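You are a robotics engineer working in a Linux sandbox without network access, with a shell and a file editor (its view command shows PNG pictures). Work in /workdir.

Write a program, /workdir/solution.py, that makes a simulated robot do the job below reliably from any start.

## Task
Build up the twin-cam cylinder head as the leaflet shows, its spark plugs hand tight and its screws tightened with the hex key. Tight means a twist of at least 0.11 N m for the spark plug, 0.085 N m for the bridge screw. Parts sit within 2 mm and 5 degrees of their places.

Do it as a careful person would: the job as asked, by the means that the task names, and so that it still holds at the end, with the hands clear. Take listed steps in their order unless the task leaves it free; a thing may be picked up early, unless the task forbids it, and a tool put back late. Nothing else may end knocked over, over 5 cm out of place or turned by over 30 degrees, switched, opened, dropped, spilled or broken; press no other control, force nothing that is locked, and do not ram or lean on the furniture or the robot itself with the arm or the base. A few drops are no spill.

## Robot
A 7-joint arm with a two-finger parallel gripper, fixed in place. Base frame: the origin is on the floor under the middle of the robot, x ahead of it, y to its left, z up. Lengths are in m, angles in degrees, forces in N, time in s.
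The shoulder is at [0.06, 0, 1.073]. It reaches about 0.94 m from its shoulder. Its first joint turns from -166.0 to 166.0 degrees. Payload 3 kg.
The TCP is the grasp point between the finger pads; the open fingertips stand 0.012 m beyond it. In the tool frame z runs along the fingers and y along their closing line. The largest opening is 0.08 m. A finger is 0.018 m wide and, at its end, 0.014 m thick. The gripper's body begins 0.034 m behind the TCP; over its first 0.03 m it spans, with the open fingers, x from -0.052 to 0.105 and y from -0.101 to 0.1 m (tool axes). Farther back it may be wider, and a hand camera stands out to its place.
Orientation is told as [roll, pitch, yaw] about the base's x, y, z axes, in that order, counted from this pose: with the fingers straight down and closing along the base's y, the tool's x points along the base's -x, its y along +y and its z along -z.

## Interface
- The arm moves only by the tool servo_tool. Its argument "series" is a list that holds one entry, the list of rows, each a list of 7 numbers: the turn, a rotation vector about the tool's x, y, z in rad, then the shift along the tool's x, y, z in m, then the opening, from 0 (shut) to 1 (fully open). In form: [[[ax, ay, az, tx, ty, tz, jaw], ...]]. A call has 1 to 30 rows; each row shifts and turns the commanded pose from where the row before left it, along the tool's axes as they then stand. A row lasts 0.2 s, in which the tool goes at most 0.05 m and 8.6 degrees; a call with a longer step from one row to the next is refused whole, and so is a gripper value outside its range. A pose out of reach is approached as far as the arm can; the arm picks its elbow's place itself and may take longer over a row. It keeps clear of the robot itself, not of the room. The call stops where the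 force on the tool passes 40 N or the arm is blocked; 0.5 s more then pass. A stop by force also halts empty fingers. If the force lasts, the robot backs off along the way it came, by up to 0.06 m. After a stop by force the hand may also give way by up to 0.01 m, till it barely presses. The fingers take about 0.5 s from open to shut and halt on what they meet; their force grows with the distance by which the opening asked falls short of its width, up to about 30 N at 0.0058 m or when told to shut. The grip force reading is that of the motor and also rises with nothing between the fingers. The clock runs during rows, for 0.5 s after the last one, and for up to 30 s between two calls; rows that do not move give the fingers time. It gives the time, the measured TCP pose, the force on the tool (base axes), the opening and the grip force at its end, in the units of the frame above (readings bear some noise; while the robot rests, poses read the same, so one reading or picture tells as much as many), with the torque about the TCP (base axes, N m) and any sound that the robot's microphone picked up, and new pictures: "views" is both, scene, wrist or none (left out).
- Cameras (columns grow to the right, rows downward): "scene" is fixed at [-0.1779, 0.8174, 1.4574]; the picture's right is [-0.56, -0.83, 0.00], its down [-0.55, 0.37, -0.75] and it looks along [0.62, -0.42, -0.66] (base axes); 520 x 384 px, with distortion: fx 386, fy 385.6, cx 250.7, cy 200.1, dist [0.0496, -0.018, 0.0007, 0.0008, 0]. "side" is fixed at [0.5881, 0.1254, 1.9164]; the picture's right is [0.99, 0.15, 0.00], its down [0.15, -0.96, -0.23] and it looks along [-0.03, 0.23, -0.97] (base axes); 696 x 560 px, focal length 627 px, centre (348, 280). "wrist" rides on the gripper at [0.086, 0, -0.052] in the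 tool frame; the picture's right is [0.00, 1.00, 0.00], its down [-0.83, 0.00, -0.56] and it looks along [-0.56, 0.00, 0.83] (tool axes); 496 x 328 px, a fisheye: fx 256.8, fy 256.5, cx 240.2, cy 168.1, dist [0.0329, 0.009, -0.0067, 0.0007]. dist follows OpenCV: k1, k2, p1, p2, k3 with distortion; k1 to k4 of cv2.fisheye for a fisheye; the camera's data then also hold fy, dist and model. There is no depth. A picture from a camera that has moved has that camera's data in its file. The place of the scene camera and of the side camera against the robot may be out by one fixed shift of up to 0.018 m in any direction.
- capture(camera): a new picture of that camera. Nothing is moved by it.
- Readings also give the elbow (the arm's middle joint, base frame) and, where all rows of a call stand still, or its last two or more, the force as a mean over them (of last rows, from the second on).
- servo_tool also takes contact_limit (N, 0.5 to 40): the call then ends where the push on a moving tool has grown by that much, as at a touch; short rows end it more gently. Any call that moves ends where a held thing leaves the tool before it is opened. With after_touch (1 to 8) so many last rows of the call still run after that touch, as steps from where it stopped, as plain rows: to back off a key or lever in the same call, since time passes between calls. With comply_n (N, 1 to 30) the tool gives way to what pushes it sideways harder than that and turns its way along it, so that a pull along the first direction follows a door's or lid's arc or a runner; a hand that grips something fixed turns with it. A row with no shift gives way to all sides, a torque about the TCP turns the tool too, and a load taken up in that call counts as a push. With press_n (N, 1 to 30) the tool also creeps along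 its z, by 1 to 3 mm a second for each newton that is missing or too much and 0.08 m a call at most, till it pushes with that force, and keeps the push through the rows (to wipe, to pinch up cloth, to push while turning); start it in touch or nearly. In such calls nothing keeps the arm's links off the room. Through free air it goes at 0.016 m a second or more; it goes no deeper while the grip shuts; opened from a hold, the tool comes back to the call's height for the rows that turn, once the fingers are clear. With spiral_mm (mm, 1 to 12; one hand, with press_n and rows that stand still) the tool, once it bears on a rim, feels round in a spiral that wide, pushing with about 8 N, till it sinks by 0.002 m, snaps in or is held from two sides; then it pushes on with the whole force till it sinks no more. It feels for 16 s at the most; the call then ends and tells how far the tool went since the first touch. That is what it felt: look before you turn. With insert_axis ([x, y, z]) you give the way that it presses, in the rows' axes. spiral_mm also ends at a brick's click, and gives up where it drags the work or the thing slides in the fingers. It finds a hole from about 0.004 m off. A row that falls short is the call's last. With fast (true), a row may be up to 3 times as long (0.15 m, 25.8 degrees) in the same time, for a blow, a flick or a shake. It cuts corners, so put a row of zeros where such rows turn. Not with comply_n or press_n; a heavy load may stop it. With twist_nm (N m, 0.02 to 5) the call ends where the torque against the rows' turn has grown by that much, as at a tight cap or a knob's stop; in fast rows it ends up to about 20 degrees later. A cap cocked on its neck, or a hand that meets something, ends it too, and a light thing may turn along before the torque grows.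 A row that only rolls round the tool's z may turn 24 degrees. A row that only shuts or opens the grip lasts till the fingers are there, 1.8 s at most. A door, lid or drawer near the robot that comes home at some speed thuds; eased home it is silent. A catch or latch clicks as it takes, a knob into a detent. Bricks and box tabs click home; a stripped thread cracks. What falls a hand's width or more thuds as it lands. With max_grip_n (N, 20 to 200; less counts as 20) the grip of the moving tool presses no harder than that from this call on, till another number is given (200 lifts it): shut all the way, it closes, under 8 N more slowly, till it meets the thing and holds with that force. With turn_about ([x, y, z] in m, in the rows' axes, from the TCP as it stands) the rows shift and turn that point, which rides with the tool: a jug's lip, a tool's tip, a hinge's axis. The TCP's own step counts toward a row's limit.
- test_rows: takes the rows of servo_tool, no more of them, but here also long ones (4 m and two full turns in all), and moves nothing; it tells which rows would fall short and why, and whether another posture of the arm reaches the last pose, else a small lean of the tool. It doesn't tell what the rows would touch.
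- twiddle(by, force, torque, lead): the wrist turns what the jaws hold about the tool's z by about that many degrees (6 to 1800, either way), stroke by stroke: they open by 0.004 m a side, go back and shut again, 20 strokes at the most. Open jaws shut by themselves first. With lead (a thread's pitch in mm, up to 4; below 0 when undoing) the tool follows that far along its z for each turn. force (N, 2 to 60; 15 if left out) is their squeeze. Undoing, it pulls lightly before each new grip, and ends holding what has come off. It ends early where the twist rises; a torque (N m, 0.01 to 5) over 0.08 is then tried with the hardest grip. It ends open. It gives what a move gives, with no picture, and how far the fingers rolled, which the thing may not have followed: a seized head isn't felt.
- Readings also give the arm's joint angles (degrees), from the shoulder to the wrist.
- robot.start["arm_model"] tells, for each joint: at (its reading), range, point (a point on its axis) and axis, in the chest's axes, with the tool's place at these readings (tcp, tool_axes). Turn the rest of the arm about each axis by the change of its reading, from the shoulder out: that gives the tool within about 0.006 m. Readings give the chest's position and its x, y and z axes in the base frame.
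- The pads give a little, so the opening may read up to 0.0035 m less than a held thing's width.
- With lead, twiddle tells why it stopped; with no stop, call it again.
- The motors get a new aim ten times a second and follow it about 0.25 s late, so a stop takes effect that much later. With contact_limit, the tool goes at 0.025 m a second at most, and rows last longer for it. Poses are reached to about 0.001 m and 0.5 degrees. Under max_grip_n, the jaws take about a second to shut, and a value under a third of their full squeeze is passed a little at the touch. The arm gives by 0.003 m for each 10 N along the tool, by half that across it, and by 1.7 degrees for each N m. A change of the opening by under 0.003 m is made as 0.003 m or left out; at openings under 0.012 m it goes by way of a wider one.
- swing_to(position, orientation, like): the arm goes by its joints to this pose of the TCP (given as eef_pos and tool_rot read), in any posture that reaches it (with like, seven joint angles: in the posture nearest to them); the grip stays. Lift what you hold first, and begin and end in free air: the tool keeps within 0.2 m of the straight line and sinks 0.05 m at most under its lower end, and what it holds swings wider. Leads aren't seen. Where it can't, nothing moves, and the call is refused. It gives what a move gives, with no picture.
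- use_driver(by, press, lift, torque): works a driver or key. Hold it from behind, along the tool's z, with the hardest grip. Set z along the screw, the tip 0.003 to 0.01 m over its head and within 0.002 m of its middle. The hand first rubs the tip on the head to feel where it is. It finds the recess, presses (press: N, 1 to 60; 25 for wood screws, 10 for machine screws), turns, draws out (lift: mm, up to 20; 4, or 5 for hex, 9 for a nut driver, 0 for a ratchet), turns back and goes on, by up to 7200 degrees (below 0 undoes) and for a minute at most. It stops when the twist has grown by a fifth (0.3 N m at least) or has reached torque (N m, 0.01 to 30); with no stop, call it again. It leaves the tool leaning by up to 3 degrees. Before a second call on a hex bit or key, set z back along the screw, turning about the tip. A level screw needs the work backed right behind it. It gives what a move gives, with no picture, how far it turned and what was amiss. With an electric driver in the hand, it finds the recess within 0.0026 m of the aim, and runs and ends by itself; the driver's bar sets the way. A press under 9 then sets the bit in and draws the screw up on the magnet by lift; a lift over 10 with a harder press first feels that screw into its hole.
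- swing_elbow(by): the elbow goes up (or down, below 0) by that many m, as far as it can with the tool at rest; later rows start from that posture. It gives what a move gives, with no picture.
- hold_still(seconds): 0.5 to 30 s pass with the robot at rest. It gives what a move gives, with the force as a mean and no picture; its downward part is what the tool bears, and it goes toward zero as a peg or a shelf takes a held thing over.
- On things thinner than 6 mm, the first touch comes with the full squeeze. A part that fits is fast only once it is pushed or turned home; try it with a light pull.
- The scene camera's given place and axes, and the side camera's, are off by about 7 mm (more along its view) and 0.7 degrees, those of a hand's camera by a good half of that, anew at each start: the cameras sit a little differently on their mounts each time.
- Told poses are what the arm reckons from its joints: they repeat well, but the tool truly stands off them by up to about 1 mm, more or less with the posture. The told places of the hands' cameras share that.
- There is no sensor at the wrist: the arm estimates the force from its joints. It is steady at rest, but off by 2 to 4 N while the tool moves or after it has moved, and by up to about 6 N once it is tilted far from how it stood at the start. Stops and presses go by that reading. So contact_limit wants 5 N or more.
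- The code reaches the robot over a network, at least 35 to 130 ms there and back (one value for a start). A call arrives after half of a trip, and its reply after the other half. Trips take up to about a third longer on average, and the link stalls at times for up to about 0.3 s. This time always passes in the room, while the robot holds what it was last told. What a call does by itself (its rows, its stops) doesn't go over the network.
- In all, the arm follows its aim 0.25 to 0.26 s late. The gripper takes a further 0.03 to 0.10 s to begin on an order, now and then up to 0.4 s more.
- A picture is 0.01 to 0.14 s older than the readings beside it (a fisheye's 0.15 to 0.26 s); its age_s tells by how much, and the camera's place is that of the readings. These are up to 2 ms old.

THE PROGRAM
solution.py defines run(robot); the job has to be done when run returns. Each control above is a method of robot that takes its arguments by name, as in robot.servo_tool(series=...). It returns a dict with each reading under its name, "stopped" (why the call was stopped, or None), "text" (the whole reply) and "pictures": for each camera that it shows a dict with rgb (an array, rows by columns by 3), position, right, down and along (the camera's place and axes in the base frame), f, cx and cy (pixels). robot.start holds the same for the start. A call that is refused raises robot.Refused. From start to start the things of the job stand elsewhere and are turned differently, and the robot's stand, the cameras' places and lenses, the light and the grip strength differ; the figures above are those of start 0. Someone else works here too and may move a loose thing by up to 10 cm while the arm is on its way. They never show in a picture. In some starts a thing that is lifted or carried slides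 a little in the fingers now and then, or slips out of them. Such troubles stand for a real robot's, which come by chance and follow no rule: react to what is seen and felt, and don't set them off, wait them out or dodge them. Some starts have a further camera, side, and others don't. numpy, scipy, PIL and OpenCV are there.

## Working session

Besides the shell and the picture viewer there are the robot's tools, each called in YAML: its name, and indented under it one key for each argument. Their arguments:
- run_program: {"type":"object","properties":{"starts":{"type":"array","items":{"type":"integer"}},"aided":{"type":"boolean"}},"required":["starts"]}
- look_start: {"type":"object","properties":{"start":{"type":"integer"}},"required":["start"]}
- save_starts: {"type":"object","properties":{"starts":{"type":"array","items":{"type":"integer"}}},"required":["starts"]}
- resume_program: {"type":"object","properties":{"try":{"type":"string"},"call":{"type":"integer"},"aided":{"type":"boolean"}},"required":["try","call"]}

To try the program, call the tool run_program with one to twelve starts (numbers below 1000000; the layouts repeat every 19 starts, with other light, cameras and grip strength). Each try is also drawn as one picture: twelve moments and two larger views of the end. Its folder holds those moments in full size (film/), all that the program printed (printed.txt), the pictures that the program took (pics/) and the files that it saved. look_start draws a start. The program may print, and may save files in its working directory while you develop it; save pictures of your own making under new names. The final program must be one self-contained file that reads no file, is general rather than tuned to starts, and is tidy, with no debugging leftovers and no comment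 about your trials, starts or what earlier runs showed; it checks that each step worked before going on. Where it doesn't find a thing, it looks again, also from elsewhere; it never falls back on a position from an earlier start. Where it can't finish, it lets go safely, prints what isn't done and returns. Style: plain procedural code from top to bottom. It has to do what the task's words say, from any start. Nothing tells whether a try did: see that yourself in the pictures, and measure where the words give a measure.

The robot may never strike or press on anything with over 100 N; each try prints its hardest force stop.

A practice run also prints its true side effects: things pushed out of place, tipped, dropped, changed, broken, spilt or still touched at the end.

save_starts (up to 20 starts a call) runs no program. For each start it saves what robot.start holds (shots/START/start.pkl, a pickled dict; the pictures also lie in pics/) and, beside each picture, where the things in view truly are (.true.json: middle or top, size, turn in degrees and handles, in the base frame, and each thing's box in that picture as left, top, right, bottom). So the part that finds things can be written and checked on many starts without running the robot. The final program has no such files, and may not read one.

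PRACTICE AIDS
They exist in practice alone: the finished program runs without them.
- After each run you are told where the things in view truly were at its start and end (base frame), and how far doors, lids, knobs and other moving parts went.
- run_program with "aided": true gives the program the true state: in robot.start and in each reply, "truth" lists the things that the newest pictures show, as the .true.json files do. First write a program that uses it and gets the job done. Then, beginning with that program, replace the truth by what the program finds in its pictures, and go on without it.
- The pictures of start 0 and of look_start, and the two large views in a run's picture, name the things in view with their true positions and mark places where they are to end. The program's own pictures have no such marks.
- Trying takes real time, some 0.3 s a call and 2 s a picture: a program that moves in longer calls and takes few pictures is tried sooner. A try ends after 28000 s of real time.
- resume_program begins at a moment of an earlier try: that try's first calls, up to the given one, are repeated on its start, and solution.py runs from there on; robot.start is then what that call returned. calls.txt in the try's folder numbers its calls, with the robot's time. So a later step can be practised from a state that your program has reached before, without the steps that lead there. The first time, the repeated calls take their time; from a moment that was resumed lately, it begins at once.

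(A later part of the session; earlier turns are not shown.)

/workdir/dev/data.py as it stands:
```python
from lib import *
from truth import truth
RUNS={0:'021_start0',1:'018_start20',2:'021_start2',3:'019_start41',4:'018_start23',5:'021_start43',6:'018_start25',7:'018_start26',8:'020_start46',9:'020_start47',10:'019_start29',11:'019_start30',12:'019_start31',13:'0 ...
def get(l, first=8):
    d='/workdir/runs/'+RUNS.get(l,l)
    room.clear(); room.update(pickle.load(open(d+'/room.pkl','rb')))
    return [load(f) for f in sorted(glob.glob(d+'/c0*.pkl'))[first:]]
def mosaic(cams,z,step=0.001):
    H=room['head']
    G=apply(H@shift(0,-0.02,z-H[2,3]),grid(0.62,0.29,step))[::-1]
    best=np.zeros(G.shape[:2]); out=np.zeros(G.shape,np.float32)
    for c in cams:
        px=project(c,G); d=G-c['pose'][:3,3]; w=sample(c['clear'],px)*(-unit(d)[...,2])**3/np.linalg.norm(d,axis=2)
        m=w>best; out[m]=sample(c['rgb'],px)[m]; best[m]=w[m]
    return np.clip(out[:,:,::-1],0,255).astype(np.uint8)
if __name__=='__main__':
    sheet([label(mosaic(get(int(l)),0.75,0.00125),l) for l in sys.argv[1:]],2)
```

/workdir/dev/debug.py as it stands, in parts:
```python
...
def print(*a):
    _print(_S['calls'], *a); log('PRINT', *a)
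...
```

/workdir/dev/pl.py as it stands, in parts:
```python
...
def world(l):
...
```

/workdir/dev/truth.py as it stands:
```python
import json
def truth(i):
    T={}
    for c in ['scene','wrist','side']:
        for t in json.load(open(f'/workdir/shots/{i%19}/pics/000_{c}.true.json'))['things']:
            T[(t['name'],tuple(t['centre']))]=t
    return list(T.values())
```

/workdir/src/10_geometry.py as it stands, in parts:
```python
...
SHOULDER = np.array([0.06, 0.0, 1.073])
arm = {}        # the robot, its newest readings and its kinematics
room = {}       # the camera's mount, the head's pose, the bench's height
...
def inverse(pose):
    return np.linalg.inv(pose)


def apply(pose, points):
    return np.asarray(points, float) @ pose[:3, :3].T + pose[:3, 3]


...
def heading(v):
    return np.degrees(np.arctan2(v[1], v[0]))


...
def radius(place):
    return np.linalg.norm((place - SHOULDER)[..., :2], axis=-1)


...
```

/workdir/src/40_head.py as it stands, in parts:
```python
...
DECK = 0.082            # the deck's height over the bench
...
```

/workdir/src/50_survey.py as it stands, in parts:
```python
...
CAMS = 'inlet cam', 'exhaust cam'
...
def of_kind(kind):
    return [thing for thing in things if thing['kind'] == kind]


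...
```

```bash
cd /workdir && cat dev/debug.py dev/mk.py dev/none.py dev/lib.py dev/lg; cat dev/pl.py; ls dev dev/det runs | head -150
```

```text
# ---- dev only
import pickle, base64, zlib, time, traceback
np.set_printoptions(suppress=True, linewidth=200)
_S = dict(calls=0, t=0, depth=0, truth=[], cp=0)
_log = open('log.txt', 'a')
_print = print
def log(*a):
    _print('%4d %5.0f' % (_S['calls'], _S['t']), '  ' * _S['depth'], *a, file=_log, flush=True)
def print(*a):
    _print(_S['calls'], *a); log('PRINT', *a)
def save(name, obj):
    pickle.dump(obj, open(name + '.pkl', 'wb'))
def mm(v):
    return np.round(np.array(v) * 1000, 1)
def unpack(s):
    return pickle.loads(zlib.decompress(base64.b64decode(s)))
def bare():
    memo = {id(t): {k: v for k, v in t.items() if k != 'mapped'} for t in things}
    a = {k: v for k, v in arm.items() if k != 'robot'}
    if a.get('load'): a['load'] = memo.get(id(a['load']))
    return a, dict(room), list(memo.values())
def checkpoint():
    save('cp_%d' % _S['calls'], bare() + (_S['calls'],)); log('CHECKPOINT')
def restore(robot, cp):
    arm.update(cp[0], robot=robot); room.update(cp[1]); things[:] = cp[2]; _S['calls'] = cp[3]
    take_readings(robot.start)
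def tail(r):
    return ' | '.join(l for l in r['text'].split('\n') if not l.startswith(('chest', 'elbow', 'joint angles', 'tool_rot', 'eef', 'wrist_f', 't:', 'truth', 'torque', 'mean force', 'gripper', 'joints allow', 'opening', 'hardest press', 'stops so far'))).replace('the force on the tool', 'force')[:200]
_call = call
def call(name, **k):
    _S['calls'] += 1
    r = _call(name, **k)
    _S['t'] = r.get('t', _S['t'])
    if 'truth' in r and r.get('pictures'): _S['truth'] = r['truth']
    if r.get('stopped') or name != 'servo_tool' or 'press_n' in k: log('*', name, show(arm['pose']), 'F', arm['force'], tail(r))
    return r
def show(v):
    if isinstance(v, np.ndarray) and v.shape == (4, 4) and 'head' in room:
        h = inverse(room['head']) @ v
        return '<%.1f %.1f %.1f|%.2f %.2f %.2f>' % (*(h[:3, 3] * 1000), *h[:3, 2])
    if isinstance(v, dict) and 'kind' in v: return v['kind'] + show(v['pose'])
    if isinstance(v, dict) and 'use' in v: return 'grip(use %d w %.0f)' % (v['use'], v['width'] * 1000)
    if isinstance(v, dict) and 'rgb' in v: return 'cam%s' % v.get('n')
    if isinstance(v, dict): return '{' + ' '.join('%s=%s' % (k, show(x)) for k, x in v.items()) + '}'
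    if isinstance(v, (list, tuple)): return '[' + ' '.join(show(x) for x in v[:4]) + ']'
    if isinstance(v, (float, np.floating)): return '%.4g' % v
    if isinstance(v, np.ndarray): return str(v.round(3)) if v.size < 4 else '..'
    return str(v)
_look = look
def look(*a):
    cam = _look(*a); cam['n'] = _S['calls']
    save('c%04d' % _S['calls'], (dict(cam, rgb=None, clear=None), bare(), _S['truth']))
    return cam
_NAME = {'plug': 'spark plug', 'inlet cam': 'inlet camshaft', 'exhaust cam': 'exhaust camshaft', 'bridge': 'bearing bridge', 'screw': 'bridge screw'}
def versus(kind, pose):
    c = [t for t in _S['truth'] if t['name'] == _NAME.get(kind, kind) or kind == 'key' == t['name'][-3:]]
    if not c: return ''
    m = middle_of(kind, pose); t = min(c, key=lambda t: np.linalg.norm(m - t['centre']))
    return 'TRUE-me %s tilt %s me %.1f' % (mm(room['head'][:3, :3].T @ (t['centre'] - m)), t.get('tilt'), angle(pose[:3, 2], Z))
def traced(name, after=None):
    f = globals()[name]
    def g(*a, **k):
        if not after: log(name, *map(show, a))
        _S['depth'] += 1
        try: r = f(*a, **k)
        finally: _S['depth'] -= 1
        if after or r is not None: log(name, '->', show(r), after(*a) if after else '')
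        return r
    globals()[name] = g
for _n in ('install fetch approach insert set_down stop_over find_again take_stock drag rake press_home tighten_plug tighten_screw tighten_screws return_key').split():
    if _n in globals(): traced(_n)
traced('refit', lambda v, t, *a: show(t) + ' ' + show(v) + ' ' + versus(t['kind'], t['pose']))
traced('slide', lambda c: show(c) + ' ' + versus(arm['load']['kind'], arm['pose'] @ arm['held']))
traced('lower', lambda g, *a: show(arm['pose']) + ' off ' + str(mm((arm['pose'] - g)[:3, 3])) + ' F ' + str(arm['force']))
traced('grasp', lambda t, g: show(g) + ' open %.1f' % (arm['opening'] * 1000))
for _n in ('best_pick', 'plan_drag', 'sits', 'find_head'): traced(_n, lambda *a: '')
traced('search', lambda *a: 'missing ' + str(missing()))
_persist = persist
def persist(*a):
    if not arm['load']: checkpoint()
    return _persist(*a)
_run = run
CP = None
def run(robot):
    try:
        if CP: restore(robot, CP); build()
        else: _run(robot)
    except Exception:
        log(traceback.format_exc()); print(traceback.format_exc()[-400:])
    print('end t=%.0f cpu=%.0f' % (_S['t'], time.process_time()))
import sys, glob, pickle, base64, zlib, re
src = ''.join(open(f).read() for f in sorted(glob.glob('/workdir/src/[0-9]*.py')))
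if len(sys.argv) > 1:
    src += '\n' + open('/workdir/dev/debug.py').read()
    for f in sys.argv[1:]:
        e = open(f).read()
        e = re.sub(r'LOAD\((.*?)\)', lambda m: 'unpack(%r)' % base64.b64encode(zlib.compress(open(m.group(1).strip('\'"'), 'rb').read())).decode(), e)
        src += '\n' + e
compile(src, 'solution.py', 'exec')
open('/workdir/solution.py', 'w').write(src.rstrip('\n') + '\n')
print(src.count('\n'), 'lines')

import glob, pickle, sys
import numpy as np
np.set_printoptions(suppress=True, linewidth=170)
for _f in sorted(glob.glob('/workdir/src/[0-9]*.py')):
    exec(compile(open(_f).read(), _f, 'exec'))

def load_old(f):
    c = pickle.load(open(f, 'rb')); cam = camera(c)
    cam.update(told=cam['pose'], opening=0.08, reading=frame(c['R'], c['tcp']))
    return cam

def draw(cam, items, scale=3, crop=None):
    im = cv2.resize(np.clip(cam['rgb'], 0, 255).astype(np.uint8)[:, :, ::-1], None, fx=scale, fy=scale, interpolation=cv2.INTER_CUBIC)
    allp = []
    for pts, col in items:
        px = project(cam, pts); allp.append(px)
        for p in px:
            cv2.circle(im, tuple(np.round((p + 0.5) * scale - 0.5).astype(int)), 1, col, -1)
    if crop:
        m = np.vstack(allp); c = ((m.min(0) + m.max(0)) / 2 * scale).astype(int)
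        im = np.pad(im, ((crop[1], crop[1]), (crop[0], crop[0]), (0, 0)))
        c = np.clip(c, 0, [496 * scale, 328 * scale]).astype(int)
        im = im[c[1] + crop[1] // 2:c[1] + crop[1] // 2 + crop[1], c[0] + crop[0] // 2:c[0] + crop[0] // 2 + crop[0]]
    return np.ascontiguousarray(im[::-1, ::-1])

def sheet(ims, cols, out='/tmp/a.png'):
    H = max(i.shape[0] for i in ims); W = max(i.shape[1] for i in ims)
    o = np.zeros((H * ((len(ims) + cols - 1) // cols), W * cols, 3), np.uint8)
    for k, i in enumerate(ims):
        o[(k // cols) * H:(k // cols) * H + i.shape[0], (k % cols) * W:(k % cols) * W + i.shape[1]] = i
    cv2.imwrite(out, o)

def label(im, s):
    cv2.putText(im, s, (3, 13), cv2.FONT_HERSHEY_SIMPLEX, 0.45, (0, 255, 255), 1); return im

def load(f):
    c = pickle.load(open(f, 'rb')); c['rgb'] = c['rgb'].astype(np.float32)
    return mount_camera(c)

def overlay(cam, shape, pose, scale=3, crop=None, col=(0, 255, 0)):
    m = outline_of(shape, apply(inverse(pose), cam['pose'][:3, 3]))
    return draw(cam, [(apply(pose, m[:, :3]), col)], scale, crop)

def fit_dims(cams, build, dims, pose, axes_free=(1,1,1,1,1,1), n=4, reach=(4,3,2,2)):
    """optimise pose + dims; build(dims)->shape"""
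    dims = np.array(dims, float)
    for rc in reach:
        shape = build(dims); seen = []
        for cam in cams:
            eye = apply(inverse(pose), cam['pose'][:3, 3])
            m = outline_of(shape, eye)
            px, ac, _, f = find_edges(cam, m, pose, rc)
            E = np.vstack([p['edges'] for p in shape])
            # derivative of mark position wrt dims through nearest point on the perturbed outline
            D = []
            for k in range(len(dims)):
                d2 = dims.copy(); d2[k] += 0.3
                m2 = outline_of(build(d2), eye)
                dist = np.linalg.norm(m[:, None, :3] - m2[None, :, :3], axis=2) + 0.01 * (1 - np.abs(m[:, 3:6] @ m2[:, 3:6].T))
                j = dist.argmin(1); v = m2[j, :3] - m[:, :3]; v -= m[:, 3:6] * (v * m[:, 3:6]).sum(1, keepdims=True)
                v[np.linalg.norm(v, axis=1) > 0.0007] = 0
                D.append(v / 0.3)
            seen.append((cam, m[f, :3], px[f], ac[f], np.array(D)[:, f] if len(dims) else np.zeros((0, f.sum(), 3))))
        fr = np.array(axes_free, float)
        def res(x):
            P = pose @ nudge(x[:6] * fr)
            return np.concatenate([((project(c, apply(P, p + np.einsum('k,kni->ni', x[6:] * 1000, D))) - q) * a).sum(1) for c, p, q, a, D in seen] + [x * 30])
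        r = least_squares(res, np.zeros(6 + len(dims)), loss='soft_l1', f_scale=0.5, x_scale=0.001)
        pose = pose @ nudge(r.x[:6] * fr); dims += r.x[6:] * 1000
    return pose, dims, np.median(np.abs(r.fun))

def state(run, n):
    """the picture of call n of a run, with the program's state then"""
    d = glob.glob('/workdir/runs/%s*' % run)[0]
    cam, (a, r, t), truth = pickle.load(open(d + '/c%04d.pkl' % n, 'rb'))
    arm.update(a); room.clear(); room.update(r); things[:] = t
    f = sorted(glob.glob(d + '/pics/*_wrist.png'), key=lambda s: int(s.split('/')[-1].split('_')[0]))
    cs = sorted(glob.glob(d + '/c[0-9]*.pkl')); f = [f[cs.index(d + '/c%04d.pkl' % n) - len(cs)]]
    cam['rgb'] = cv2.imread(f[0])[:, :, ::-1].astype(np.float32); cam['truth'] = truth
    return mount_camera(cam)
#!/bin/bash
# lg run from to [grep -v pattern]
awk -v a=$2 -v b=$3 '$1>=a && $1<=b' /workdir/runs/$1*/log.txt | grep -v "CHECKP\|fetch\|approach -> True\|search -> None missing \[\]\|set_down\|\* servo_tool.*stopped in row [0-9]*: \(the \)\?force${4:+\\|$4}" | sed 's/joints allow[^|]*| //; s/  */ /g; s/-\?0\.00\([ >]\)/0\1/g; s/1\.00\([ >]\)/1\1/g; s/\[0\. 0\. 1\.\]//; s/ F \[[^]]*\]//' | cut -c1-${W:-170}
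from data import *
import time
_d=pickle.load(open('../shots/0/start.pkl','rb'))
arm.update(model=_d['arm_model'],chest=np.array(_d['chest position']),load=None,jaw=1.0,failed=[]); take_readings(_d)
def world(l):
    r,t=pickle.load(open(f'/workdir/dev/det/{l}.pkl','rb')); room.clear(); room.update(r); things[:]=t
    for x in things: x.pop('mapped',None)
    if not of_kind('key'):
        k=[x for x in truth(l) if 'key' in x['name']]
        c=k[0]['centre'] if k else apply(room['head'],(0.36,0,0))
        P=shift(*c[:2],room['bench'])@frame(room['head'][:3,:3])
        things.extend([dict(kind='key',pose=P@shift(0,0,0.112),fitted=False),dict(kind='stand',pose=P,fitted=False)])
    for x in things:
        if x['kind'] in ('plug','screw') and headroom(relief(0,x),x['pose'][None],surface_of(x['kind'])*[0,0,1]+[0,0,0])[0]>0 and abs(middle_of(x['kind'],x['pose'])[2]-room['bench']-(0.01 if x['kind']=='plug' else 0.0043))<0.0025:
            m=middle_of(x['kind'],x['pose']); x['pose']=shift(*m[:2],room['bench'])@turn(Z,heading(x['pose'][:3,2]))@STOCK[x['kind']][1][0]
SEATS=[('plug',shift(x,0,-0.012),0.006) for x in (-PLUG_X,PLUG_X)]+[('large tappet',shift(x,CAM_Y,-0.0146),0.004) for x in BORE_X]+[('small tappet',shift(x,-CAM_Y,-0.0146),0.004) for x in BORE_X]+[('inlet cam',shift(0,CAM_Y,WALL),0),('exhaust cam',shift(0,-CAM_Y,WALL),0)]+[('bridge',shift(x,0,WALL),0) for x in (-WALL_X,WALL_X)]+[('screw',shift(x,y,0.0207),0.009) for x in (-WALL_X,WALL_X) for y in (-SCREW_Y,SCREW_Y)]
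def use_of(k): return np.array([g['use'] for g in GRIPS[k]])
if __name__=='__main__':
  for l in map(int,sys.argv[1:]):
    world(l); H=room['head']; t0=time.time(); out=[]
    for kind,seat,drop in SEATS:
        res=[]; u=use_of(kind)
        place=grip_costs(kind,H@shift(0,0,drop)@seat,(FIT,),surroundings(None))[0]
        for t in of_kind(kind):
            if t['fitted']: continue
            pick=grip_costs(kind,t['pose'],(FIT,),surroundings(t))[0]
            if np.isinf((pick+place).min()): pick=grip_costs(kind,t['pose'],(FIT,CARRY,DRAG,PRESS),surroundings(t))[0]
            res.append(((pick+place).min(),pick[u<=CARRY].min(),pick.min(),place.min(),id(t),t))
        if not res: continue
        d,c,e,n,_,t=min(res)
        at=(apply(inverse(H),middle_of(kind,t["pose"]))[:2]*1000).round().astype(int)
        out.append(f'{kind[:1]}{d:.0f}' if d<99 else f'{kind[:3]}~{c:.0f}' if c<99 else f'{kind[:3].upper()}[{e:.0f}]@{at}'.replace('  ',' '))
        if n>99: out.append('NOSEAT')
        t.update(pose=H@seat,fitted=True)
    for t in of_kind('key'):
        p=grip_costs('key',t['pose'],(FIT,CARRY),surroundings(t))[0]
        out.append('key r=%.2f %.0f %.0f'%(radius(t['pose'][:3,3]),p[use_of('key')==FIT].min(),p.min()))
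    print(l,round(time.time()-t0),' '.join(out),flush=True)
dev:
Z.pkl
base.py
data.py
debug.py
det
det.py
e1.py
e10.py
e11.py
e12.py
e13.py
e14.py
e15.py
e2.py
e3.py
e4.py
e5.py
e6.py
e7.py
e8.py
e9.py
fing.py
lg
lib.py
m1.py
meas.py
mk.py
mo.py
mont.py
motion0.py
none.py
ortho.py
pl.py
pv.py
room0.pkl
room2.pkl
room4.pkl
room8.pkl
show.py
t1.py
t10.py
t11.py
t12.py
t13.py
t14.py
t15.py
t16.py
t17.py
t2.py
t3.py
t4.py
t5.py
t6.py
t7.py
t8.py
t9.py
tri.py
truth.py
v0.py
v1.py

dev/det:
0.pkl
1.pkl
10.pkl
11.pkl
12.pkl
13.pkl
14.pkl
15.pkl
16.pkl
17.pkl
18.pkl
2.pkl
3.pkl
4.pkl
5.pkl
6.pkl
7.pkl
8.pkl
9.pkl

runs:
002_start1
003_start2
004_start2
005_start0
005_start2
005_start4
005_start8
006_start2
007_start0
008_start0
009_start0
010_start0
011_start0
012_start0
013_start0
014_start0
015_start0
016_start0
017_start0
018_start19
018_start20
018_start21
018_start22
018_start23
018_start24
018_start25
018_start26
018_start27
018_start28
019_start29
019_start30
019_start31
019_start32
019_start33
019_start34
019_start35
019_start36
019_start37
019_start38
019_start41
019_start43
020_start46
020_start47
021_start0
021_start2
021_start33
021_start43
022_start0
023_start0
024_start0
025_start14
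```

```bash
cd /workdir && ls runs/025_start14 | head -30; ls runs/025_start14 | wc -l; ls runs/025_start14/cp_*; head -20 runs/025_start14/calls.txt; ls start0 start0/pics
```

```text
c0002.pkl
c0004.pkl
c0006.pkl
c0008.pkl
c0010.pkl
c0012.pkl
c0015.pkl
c0017.pkl
c0020.pkl
c0022.pkl
c0024.pkl
c0027.pkl
c0029.pkl
c0031.pkl
c0033.pkl
c0035.pkl
c0037.pkl
c0040.pkl
c0042.pkl
c0044.pkl
c0046.pkl
c0048.pkl
c0050.pkl
c0052.pkl
c0054.pkl
c0056.pkl
c0068.pkl
c0070.pkl
c0072.pkl
c0074.pkl
215
runs/025_start14/cp_144.pkl
runs/025_start14/cp_164.pkl
runs/025_start14/cp_186.pkl
runs/025_start14/cp_210.pkl
runs/025_start14/cp_234.pkl
runs/025_start14/cp_255.pkl
runs/025_start14/cp_279.pkl
runs/025_start14/cp_302.pkl
runs/025_start14/cp_326.pkl
runs/025_start14/cp_342.pkl
runs/025_start14/cp_54.pkl
runs/025_start14/cp_737.pkl
runs/025_start14/cp_757.pkl
runs/025_start14/cp_780.pkl
runs/025_start14/cp_797.pkl
runs/025_start14/cp_849.pkl
runs/025_start14/cp_884.pkl
runs/025_start14/cp_931.pkl
runs/025_start14/cp_98.pkl
1 2.2 s servo_tool
2 3.2 s servo_tool
3 7.5 s servo_tool
4 8.5 s servo_tool
5 10.9 s servo_tool
6 11.9 s servo_tool
7 14.5 s servo_tool
8 15.5 s servo_tool
9 18.1 s servo_tool
10 19.1 s servo_tool
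11 21.9 s servo_tool
12 22.9 s servo_tool
13 26.4 s servo_tool
14 29.4 s servo_tool
15 30.4 s servo_tool
16 32.5 s servo_tool
17 33.5 s servo_tool
18 41.7 s servo_tool
19 42.7 s servo_tool
20 43.7 s servo_tool
start0:
pics

start0/pics:
000_scene.json
000_scene.png
000_side.json
000_side.png
000_wrist.json
000_wrist.png
```

View /workdir/start0/pics/000_side.png

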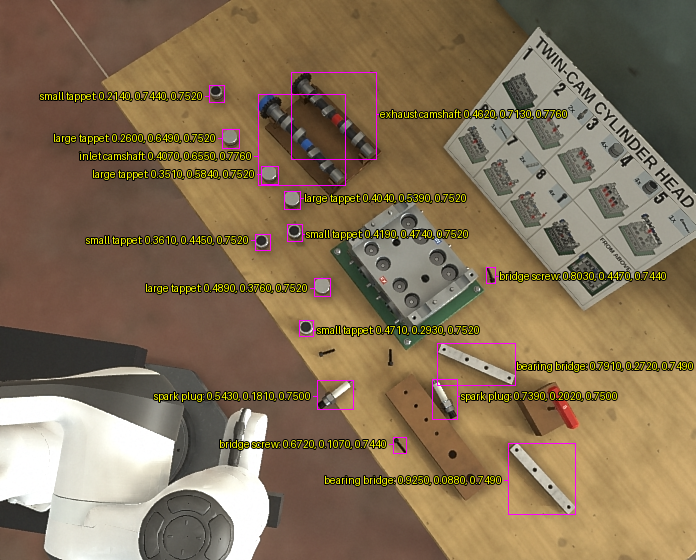

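```bash
cd /workdir && ls runs/025_start14 | grep -v "^c[0-9p]"; ls runs/025_start14/film; tail -5 runs/025_start14/calls.txt; cat dev/mo.py dev/data.py dev/det.py
```

```text
calls.txt
film
film.png
log.txt
pics
printed.txt
solution.py
00_0s.png
01_63s.png
02_101s.png
03_194s.png
04_507s.png
05_746s.png
06_1145s.png
07_1488s.png
08_1841s.png
09_2272s.png
10_2698s.png
11_3188s.png
1051 3178.2 s servo_tool
1052 3179.3 s servo_tool
1053 3180.4 s servo_tool
1054 3186.8 s servo_tool
1055 3188.0 s servo_tool
from data import *
ims=[]
for l in sys.argv[1:]:
    cams=get(int(l)); im=mosaic(cams,0.75,0.0016); H=room['head']
    s=apply(inverse(H),SHOULDER); c=(int((s[0]+0.62)/0.0016),int((0.27-s[1])/0.0016))
    for r,col in ((0.797,(0,255,255)),(0.888,(0,0,255))): cv2.circle(im,c,int(r/0.0016),col,1)
    ims.append(label(im,l))
sheet(ims,2)
from lib import *
from truth import truth
RUNS={0:'021_start0',1:'018_start20',2:'021_start2',3:'019_start41',4:'018_start23',5:'021_start43',6:'018_start25',7:'018_start26',8:'020_start46',9:'020_start47',10:'019_start29',11:'019_start30',12:'019_start31',13:'019_start32',14:'021_start33',15:'019_start34',16:'019_start35',17:'019_start36',18:'019_start37'}
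def get(l, first=8):
    d='/workdir/runs/'+RUNS.get(l,l)
    room.clear(); room.update(pickle.load(open(d+'/room.pkl','rb')))
    return [load(f) for f in sorted(glob.glob(d+'/c0*.pkl'))[first:]]
def mosaic(cams,z,step=0.001):
    H=room['head']
    G=apply(H@shift(0,-0.02,z-H[2,3]),grid(0.62,0.29,step))[::-1]
    best=np.zeros(G.shape[:2]); out=np.zeros(G.shape,np.float32)
    for c in cams:
        px=project(c,G); d=G-c['pose'][:3,3]; w=sample(c['clear'],px)*(-unit(d)[...,2])**3/np.linalg.norm(d,axis=2)
        m=w>best; out[m]=sample(c['rgb'],px)[m]; best[m]=w[m]
    return np.clip(out[:,:,::-1],0,255).astype(np.uint8)
if __name__=='__main__':
    sheet([label(mosaic(get(int(l)),0.75,0.00125),l) for l in sys.argv[1:]],2)
from data import *
import time
NAME={'spark plug':'plug','inlet camshaft':'inlet cam','exhaust camshaft':'exhaust cam','bearing bridge':'bridge','bridge screw':'screw','large tappet':'large tappet','small tappet':'small tappet'}
def detect(l):
    allc=get(l,0); learn_wood(allc[:8]); cams=allc[8:]; H=room['head']
    things[:]=[dict(kind='head',pose=H,fitted=True)]; LOG.clear()
    search(cams,dict(pose=H@shift(0,-0.02,-DECK),half=(0.62,0.29)))
    pickle.dump((dict(room),list(things)),open(f'/workdir/dev/det/{l}.pkl','wb'))
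    return cams
def compare(l):
    out=[]; E=[]
    for t in truth(l):
        if t['name'] in NAME:
            k=NAME[t['name']]; c=[(middle_of(k,x['pose'])-t['centre'],x) for x in of_kind(k)]
            if not c: out.append(k+' NONE'); continue
            e,x=min(c,key=lambda i:np.linalg.norm(i[0])); E.append((k,e,t['tilt'],angle(x['pose'][:3,2],Z)))
    m=np.median([e[1] for e in E],0)
    for k,e,a,b in E:
        if np.linalg.norm(e-m)>0.0018 or abs(a-b)>3 or (k in CAMS and a>1): out.append(f'{k} {(1000*(e-m)).round(1)} tilt {a} {b:.0f}')
    return out
if __name__=='__main__':
    for l in map(int,sys.argv[1:]):
        t=time.time(); detect(l)
        print(l,round(time.time()-t),'missing',missing(),compare(l),[(k,round(float(s),2),round(float(h),2)) for k,s,h,n in LOG if h<0.6 or s<0.7],flush=True)
```

```bash
cd /workdir && for d in runs/019_* runs/021_* runs/025*; do echo $d $(stat -c %y $d/calls.txt | cut -c12-19) $(wc -l < $d/calls.txt) $(ls -t $d/pics | tail -1 | xargs -I{} stat -c %y $d/pics/{} | cut -c12-19) $(ls -t $d/pics | head -1 | xargs -I{} stat -c %y $d/pics/{} | cut -c12-19); done; cat runs/025_start14/printed.txt; nproc; free -g
```

```text
runs/019_start29 00:00:00 46 00:00:00 00:00:00
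runs/019_start30 00:00:00 46 00:00:00 00:00:00
runs/019_start31 00:00:00 48 00:00:00 00:00:00
runs/019_start32 00:00:00 46 00:00:00 00:00:00
runs/019_start33 00:00:00 27 00:00:00 00:00:00
runs/019_start34 00:00:00 46 00:00:00 00:00:00
runs/019_start35 00:00:00 44 00:00:00 00:00:00
runs/019_start36 00:00:00 48 00:00:00 00:00:00
runs/019_start37 00:00:00 46 00:00:00 00:00:00
runs/019_start38 00:00:00 44 00:00:00 00:00:00
runs/019_start41 00:00:00 48 00:00:00 00:00:00
runs/019_start43 00:00:00 33 00:00:00 00:00:00
runs/021_start0 00:00:00 52 00:00:00 00:00:00
runs/021_start2 00:00:00 54 00:00:00 00:00:00
runs/021_start33 00:00:00 54 00:00:00 00:00:00
runs/021_start43 00:00:00 54 00:00:00 00:00:00
runs/025_start14 00:00:00 1055 00:00:00 00:00:00
349 Trying again: the arm did not get there: stopped in row 2: the held thing left the tool; the commanded pose is now the measured one
664 Trying again: no exhaust cam could be taken
805 Trying again: the screw has slipped out of the fingers
891 Trying again: the fingers met something on the way to the screw
947 Trying again: the arm did not get there: None
1013 Trying again: the arm did not get there: None
1024 Trying again: the key does not go into its place
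1035 Trying again: the key does not go into its place
1045 Trying again: the key does not go into its place
1055 Trying again: the key does not go into its place
1055 lse: _run(robot)
          ~~~~^^^^^^^
  File "solution.py", line 1614, in run
    build()
    ~~~~~^^
  File "solution.py", line 1608, in build
    persist(tighten_screws)
    ~~~~~~~^^^^^^^^^^^^^^^^
  File "solution.py", line 1696, in persist
    return _persist(*a)
  File "solution.py", line 1569, in persist
    raise Lost('it failed again and again')
<run_path>.Lost: it failed again and again

1055 end t=3188 cpu=164
2
               total        used        free      shared  buff/cache   available
Mem:               3           0           3           0           0           3
Swap:              0           0           0
```

```bash
cd /workdir && W=200 dev/lg 025 930 1060 | head -120
```

```text
 931 2321 refit -> 0.9615 screw<86.6 64.3 21.5|0 0 1> [cam931] TRUE-me [ 1.7 -0.7 0.6] tilt 0 me 0.1
 931 2321 sits -> True 
 931 2321 tighten_screws
 931 2321 best_pick -> {cost=0.03732 thing=key<366.9 0.8 31.0|-0.01 0 1> number=0 tool=<366.9 0.8 32.0|0.01 0 -1> way=} 
 931 2321 approach key<366.9 0.8 31.0|-0.01 0 1> <366.9 0.8 32.0|0.01 0 -1> 0.0235 
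 933 2325 refit -> 0.7841 key<368.2 0.4 31.1|-0.01 0 1> [cam933] 
 936 2331 lower -> -0.000429 <367.9 0.7 31.7|0.01 0 -1> off [ 0.2 0.3 -0.4]
 937 2332 grasp -> None grip(use 0 w 16) open 16.7
 938 2334 tighten_screw screw<-88.0 -64.0 20.7|0 0 1>
 940 2339 slide -> 0.00169 cam940 
 943 2399 * use_driver <-87.5 -63.8 157.7|0 -0.01 -1> opening: 0.017 | hardest press of base, trunk or arm so far: 45 N | stops so far: 2, the hardest at 40 N | turned: 443.0
 944 2449 * use_driver <-87.8 -64.1 154.5|0 -0.01 -1> opening: 0.017 | hardest press of base, trunk or arm so far: 45 N | stops so far: 2, the hardest at 40 N | turned: 868.0
 945 2494 * use_driver <-87.9 -64.3 146.1|0.01 -0.01 -1> opening: 0.017 | hardest press of base, trunk or arm so far: 45 N | stops so far: 2, the hardest at 40 N | turned: 907.0 | stopped: the twist h
 947 2496 PRINT Trying again: the arm did not get there: None
 947 2496 stop_over <179.9 -145.2 30.9|0 0 -1>
 947 2496 insert <179.9 -145.2 30.9|0 0 -1> 0.011
 950 2507 slide -> 0.001923 cam950 
 956 2515 lower -> 0.01084 <180.1 -146.1 41.3|0 0 -1> off [-0.6 0.1 10.8]
 957 2522 * servo_tool <176.5 -144.3 29.0|0 -0.01 -1> opening: 0.017 | the tool went since the first touch: [0.0013, 0.0036, -0.0121] | hardest press of base, trunk or arm so far: 45 N | stops so far:
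 966 2541 refit -> 0.8493 key<173.3 -140.1 28.2|-0.08 0.08 0.99> [cam962 cam964 cam966] 
 966 2541 tighten_screws
 966 2541 best_pick -> {cost=0.4345 thing=key<173.3 -140.1 28.2|-0.08 0.08 0.99> number=0 tool=<173.2 -140.0 29.2|0.08 -0.08 -0.99> way=} 
 966 2541 approach key<173.3 -140.1 28.2|-0.08 0.08 0.99> <173.2 -140.0 29.2|0.08 -0.08 -0.99> 0.0235 
 968 2545 refit -> 0.7347 key<173.9 -140.8 28.3|-0.08 0.08 0.99> [cam968] 
 971 2551 lower -> 0.000224 <173.8 -140.9 29.5|0.08 -0.08 -0.99> off [-0.1 -0. 0.2]
 972 2553 grasp -> None grip(use 0 w 16) open 17.0
 973 2554 tighten_screw screw<-88.0 -64.0 20.7|0 0 1>
 975 2558 slide -> 0.001611 cam975 
 980 2584 * use_driver <-89.3 -65.1 146.4|0.01 0.01 -1> opening: 0.017 | hardest press of base, trunk or arm so far: 45 N | stops so far: 2, the hardest at 40 N | turned: 5.0 | stopped: the twist has 
 981 2586 tighten_screw screw<-88.0 64.0 20.7|0 0 1>
 983 2589 slide -> 0.0007573 cam983 
 987 2652 * use_driver <-88.8 63.9 157.0|0.01 -0.01 -1> opening: 0.017 | hardest press of base, trunk or arm so far: 45 N | stops so far: 2, the hardest at 40 N | turned: 431.0
 988 2698 * use_driver <-85.2 63.3 154.0|0 0.01 -1> opening: 0.017 | hardest press of base, trunk or arm so far: 45 N | stops so far: 2, the hardest at 40 N | turned: 846.0
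 989 2745 * use_driver <-87.3 63.4 151.7|0.01 0 -1> opening: 0.017 | hardest press of base, trunk or arm so far: 45 N | stops so far: 2, the hardest at 40 N | turned: 739.0
 990 2754 * use_driver <-87.6 64.0 146.0|0 0 -1> opening: 0.017 | hardest press of base, trunk or arm so far: 45 N | stops so far: 2, the hardest at 40 N | turned: 34.0 | stopped: the twist has grown
 991 2755 tighten_screw screw<88.0 -64.0 20.7|0 0 1>
 993 2759 slide -> 0.000771 cam993 
 998 2822 * use_driver <87.7 -65.1 156.3|0.01 0 -1> opening: 0.017 | hardest press of base, trunk or arm so far: 45 N | stops so far: 2, the hardest at 40 N | turned: 566.0
 999 2870 * use_driver <88.4 -65.0 153.6|0.01 0 -1> opening: 0.017 | hardest press of base, trunk or arm so far: 45 N | stops so far: 2, the hardest at 40 N | turned: 866.0
1000 2908 * use_driver <88.0 -64.7 145.2|0.01 0.01 -1> opening: 0.017 | hardest press of base, trunk or arm so far: 45 N | stops so far: 2, the hardest at 40 N | turned: 693.0 | stopped: the twist has
1001 2909 tighten_screw screw<88.0 64.0 20.7|0 0 1>
1003 2914 slide -> 0.001342 cam1003 
1008 2975 * use_driver <90.7 60.4 160.7|0 0 -1> opening: 0.017 | hardest press of base, trunk or arm so far: 45 N | stops so far: 2, the hardest at 40 N | turned: 444.0
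1009 3025 * use_driver <88.3 63.6 153.1|0.01 0 -1> opening: 0.017 | hardest press of base, trunk or arm so far: 45 N | stops so far: 2, the hardest at 40 N | turned: 971.0
1010 3072 * use_driver <88.5 63.2 151.3|0 -0.01 -1> opening: 0.017 | hardest press of base, trunk or arm so far: 45 N | stops so far: 2, the hardest at 40 N | turned: 971.0
1011 3081 * use_driver <88.1 62.9 144.6|0 0.01 -1> opening: 0.017 | hardest press of base, trunk or arm so far: 45 N | stops so far: 2, the hardest at 40 N | turned: 8.0 | stopped: the twist has grown
1013 3083 PRINT Trying again: the arm did not get there: None
1013 3083 stop_over <239.9 -145.2 30.7|0 0 -1>
1013 3083 insert <239.9 -145.2 30.7|0 0 -1> 0.011
1016 3093 slide -> 0.001909 cam1016 
1022 3101 lower -> 0.01749 <239.1 -143.2 48.4|0 0 -1> off [ 2. 0.7 17.5]
1023 3107 * servo_tool <239.1 -147.0 36.4|0 -0.01 -1> opening: 0.0161 | the tool went since the first touch: [-0.0039, 0.0, -0.0121] | hardest press of base, trunk or arm so far: 45 N | stops so far: 
1024 3108 PRINT Trying again: the key does not go into its place
1024 3108 stop_over <179.9 -145.2 30.9|0 0 -1>
1024 3108 insert <179.9 -145.2 30.9|0 0 -1> 0.011
1027 3122 slide -> 0.0007698 cam1027 
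1033 3130 lower -> 0.0169 <180.2 -145.8 48.0|0 0 -1> off [-0.6 -0.4 16.9]
1034 3134 * servo_tool <180.3 -147.8 36.1|0 0 -1> opening: 0.0161 | the tool went since the first touch: [-0.0023, 0.0, -0.012] | hardest press of base, trunk or arm so far: 45 N | stops so far: 3, th
1035 3135 PRINT Trying again: the key does not go into its place
1035 3135 stop_over <179.9 -145.2 30.9|0 0 -1>
1035 3135 insert <179.9 -145.2 30.9|0 0 -1> 0.011
1037 3143 slide -> 0.0007694 cam1037 
1043 3150 lower -> 0.0166 <179.3 -145.3 47.7|-0.01 0 -1> off [ 0.1 0.6 16.6]
1044 3168 * servo_tool <176.9 -144.8 47.7|-0.01 0 -1> opening: 0.0161 | the tool went since the first touch: [0.0003, 0.0028, 0.0] | hardest press of base, trunk or arm so far: 45 N | stops so far: 3,
1045 3169 PRINT Trying again: the key does not go into its place
1045 3169 stop_over <179.9 -145.2 30.9|0 0 -1>
1045 3169 insert <179.9 -145.2 30.9|0 0 -1> 0.011
1047 3173 slide -> 0.001686 cam1047 
1053 3180 lower -> 0.0163 <179.5 -145.3 47.4|-0.01 0.01 -1> off [ 0.1 0.4 16.3]
1054 3187 * servo_tool <178.6 -148.2 35.5|0 -0.01 -1> opening: 0.0161 | the tool went since the first touch: [-0.0032, 0.0006, -0.0117] | hardest press of base, trunk or arm so far: 45 N | stops so fa
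1055 3188 PRINT Trying again: the key does not go into its place
1055 3188 Traceback (most recent call last):
1055 3188 PRINT lse: _run(robot)
1055 3188 PRINT end t=3188 cpu=164
```

```bash
cd /workdir/dev && export OMP_NUM_THREADS=1 OPENBLAS_NUM_THREADS=1 && cat > t18.py <<'E'
from pl import *
for l in range(19):
    world(l); H=room['head']; o=[]
    for k in CAMS:
        for t in of_kind(k):
            P=inverse(H)@t['pose']; o.append('%s z%.0f roll %.0f r%.2f'%(k[:2],(P[2,3]+DECK)*1000,np.degrees(np.arctan2(P[2,1],P[2,2])),radius(t['pose'][:3,3])))
    for k in ('rack','block','stand'):
        for t in of_kind(k):
            P=inverse(H)@t['pose']; o.append('%s (%.0f %.0f %.0f) r%.2f'%(k,*(P[:2,3]*1000),heading(P[:3,0]),radius(t['pose'][:3,3])))
    print(l,' | '.join(o),'sh',(apply(inverse(H),SHOULDER)*1000).round(), 'bench %.4f'%room['bench'])
print(arm['model'])
E
python3 t18.py; grep -h -o "stopped: [^|]*" ../runs/*/printed.txt ../runs/025*/log.txt | sed 's/[0-9.-]\+/N/g' | cut -c1-150 | sort | uniq -c | sort -rn | head -20
```

```text
0 in z36 roll 1 r0.74 | ex z36 roll 1 r0.82 | rack (-316 32 6) r0.78 | block (275 -145 0) r0.69 | stand (354 39 -9) r0.89 sh [-108. -718.  251.] bench 0.7399
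1 in z37 roll 2 r0.74 | ex z37 roll 0 r0.82 | rack (-288 86 4) r0.78 | block (301 -190 -7) r0.63 | stand (353 41 -15) r0.85 sh [-107. -669.  251.] bench 0.7405
2 in z37 roll 2 r0.63 | ex z36 roll 3 r0.70 | rack (-258 54 -12) r0.66 | block (275 -145 -0) r0.62 | stand (375 6 1) r0.80 sh [-152. -600.  252.] bench 0.7393
3 in z20 roll 27 r0.43 | ex z36 roll 0 r0.74 | rack (-251 60 -13) r0.71 | block (274 -145 -0) r0.53 | stand (399 82 176) r0.79 sh [  -0. -600.  252.] bench 0.7392
4 in z20 roll 74 r0.52 | ex z37 roll -0 r0.64 | rack (-299 79 1) r0.60 | block (274 -146 -0) r0.65 | stand (348 -0 -167) r0.80 sh [-259. -518.  251.] bench 0.7399
5 in z36 roll 2 r0.78 | ex z37 roll -0 r0.84 | rack (-264 57 -11) r0.81 | block (275 -145 -0) r0.55 | stand (373 23 1) r0.75 sh [  91. -667.  252.] bench 0.7394
6 in z19 roll 78 r0.73 | ex z19 roll -9 r0.78 | rack (-275 20 0) r0.69 | block (275 -145 -0) r0.46 | stand (360 -0 0) r0.63 sh [  92. -567.  251.] bench 0.7395
7 in z35 roll -9 r0.61 | ex z36 roll -1 r0.65 | rack (-270 20 -11) r0.63 | block (275 -144 0) r0.27 | stand (409 64 156) r0.51 sh [ 201. -399.  252.] bench 0.7391
8 in z19 roll -155 r0.47 | ex z37 roll -0 r0.85 | rack (-267 70 176) r0.82 | block (275 -145 -0) r0.55 | stand (342 61 -170) r0.77 sh [  91. -668.  251.] bench 0.7398
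9 in z19 roll -88 r0.62 | ex z36 roll -1 r0.74 | rack (-309 21 -0) r0.70 | block (275 -145 0) r0.63 | stand (395 75 -13) r0.88 sh [-100. -650.  251.] bench 0.7395
10 in z36 roll 3 r0.63 | ex z36 roll 0 r0.71 | rack (-261 3 -164) r0.67 | block (275 -145 -0) r0.63 | stand (362 13 24) r0.81 sh [-101. -650.  251.] bench 0.7397
11 in z35 roll -3 r0.61 | ex z36 roll -4 r0.68 | rack (-266 -12 174) r0.64 | block (275 -145 -0) r0.58 | stand (387 48 6) r0.80 sh [ -58. -619.  251.] bench 0.7404
12 in z36 roll 1 r0.62 | ex z36 roll 0 r0.70 | rack (-259 11 173) r0.66 | block (275 -145 0) r0.58 | stand (412 51 -0) r0.82 sh [ -58. -617.  251.] bench 0.7396
13 in z36 roll 2 r0.52 | ex z36 roll -2 r0.59 | rack (-309 -21 -177) r0.56 | block (275 -145 0) r0.50 | stand (360 0 -0) r0.67 sh [ -57. -518.  251.] bench 0.7396
14 in z36 roll -0 r0.77 | ex z37 roll 2 r0.82 | rack (-307 12 -175) r0.80 | block (275 -144 0) r0.36 | stand (368 3 150) r0.51 sh [ 302. -499.  251.] bench 0.7400
15 in z36 roll -1 r0.60 | ex z18 roll -5 r0.79 | rack (-272 25 1) r0.64 | block (275 -145 -0) r0.62 | stand (352 43 36) r0.82 sh [-150. -600.  251.] bench 0.7399
16 in z36 roll 0 r0.65 | ex z36 roll 1 r0.73 | rack (-303 57 -163) r0.69 | block (275 -145 0) r0.64 | stand (401 36 -161) r0.86 sh [-157. -618.  251.] bench 0.7398
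17 in z37 roll 3 r0.67 | ex z37 roll 1 r0.74 | rack (-302 14 3) r0.70 | block (274 -145 -0) r0.46 | stand (360 0 -0) r0.63 sh [  91. -568.  251.] bench 0.7397
18 in z36 roll -7 r0.65 | ex z18 roll -8 r0.62 | rack (-275 20 -0) r0.69 | block (275 -145 0) r0.63 | stand (386 102 6) r0.90 sh [-100. -650.  251.] bench 0.7401
{'at': [2.61, -27.49, 0.92, 140.2, 0.45, 67.25, 3.28], 'range': [[-164.0, 164.0], [-99.0, 99.0], [-164.0, 164.0], [6.0, 174.0], [-164.0, 164.0], [-33.0, 179.0], [-209.0, 119.0]], 'point': [[0.06, 0.0, 0.0], [0.06, 0.0, 0.0], [-0.0857, -0.0066, 0.2803], [-0.0127, -0.002, 0.3184], [0.3728, 0.0205, 0.2462], [0.3728, 0.0205, 0.2462], [0.4607, 0.0255, 0.1392]], 'axis': [[0.0, 0.0, 1.0], [-0.0455, 0.999, 0.0], [-0.4611, -0.021, 0.8871], [-0.0597, 0.9982, -0.0074], [0.9209, 0.0522, -0.3862], [-0.0566, 0.9984, -0.0001], [0.0006, -0.0001, -1.0]], 'slides': [False, False, False, False, False, False, False], 'tcp': [0.4607, 0.0255, 0.0392], 'tool_axes': [[-1.0, 0.0006, -0.0006], [0.0006, 1.0, -0.0001], [0.0006, -0.0001, -1.0]]}
      5 stopped: the twist has grown
      4 stopped: the twist has grown [N, N, N]
      4 stopped: the twist at the wrist rose to the torque asked for
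      1 stopped: the grip bears no more twist [N, N, N]
      1 stopped: it turns too hard, or the strokes slip, at about N N m
```

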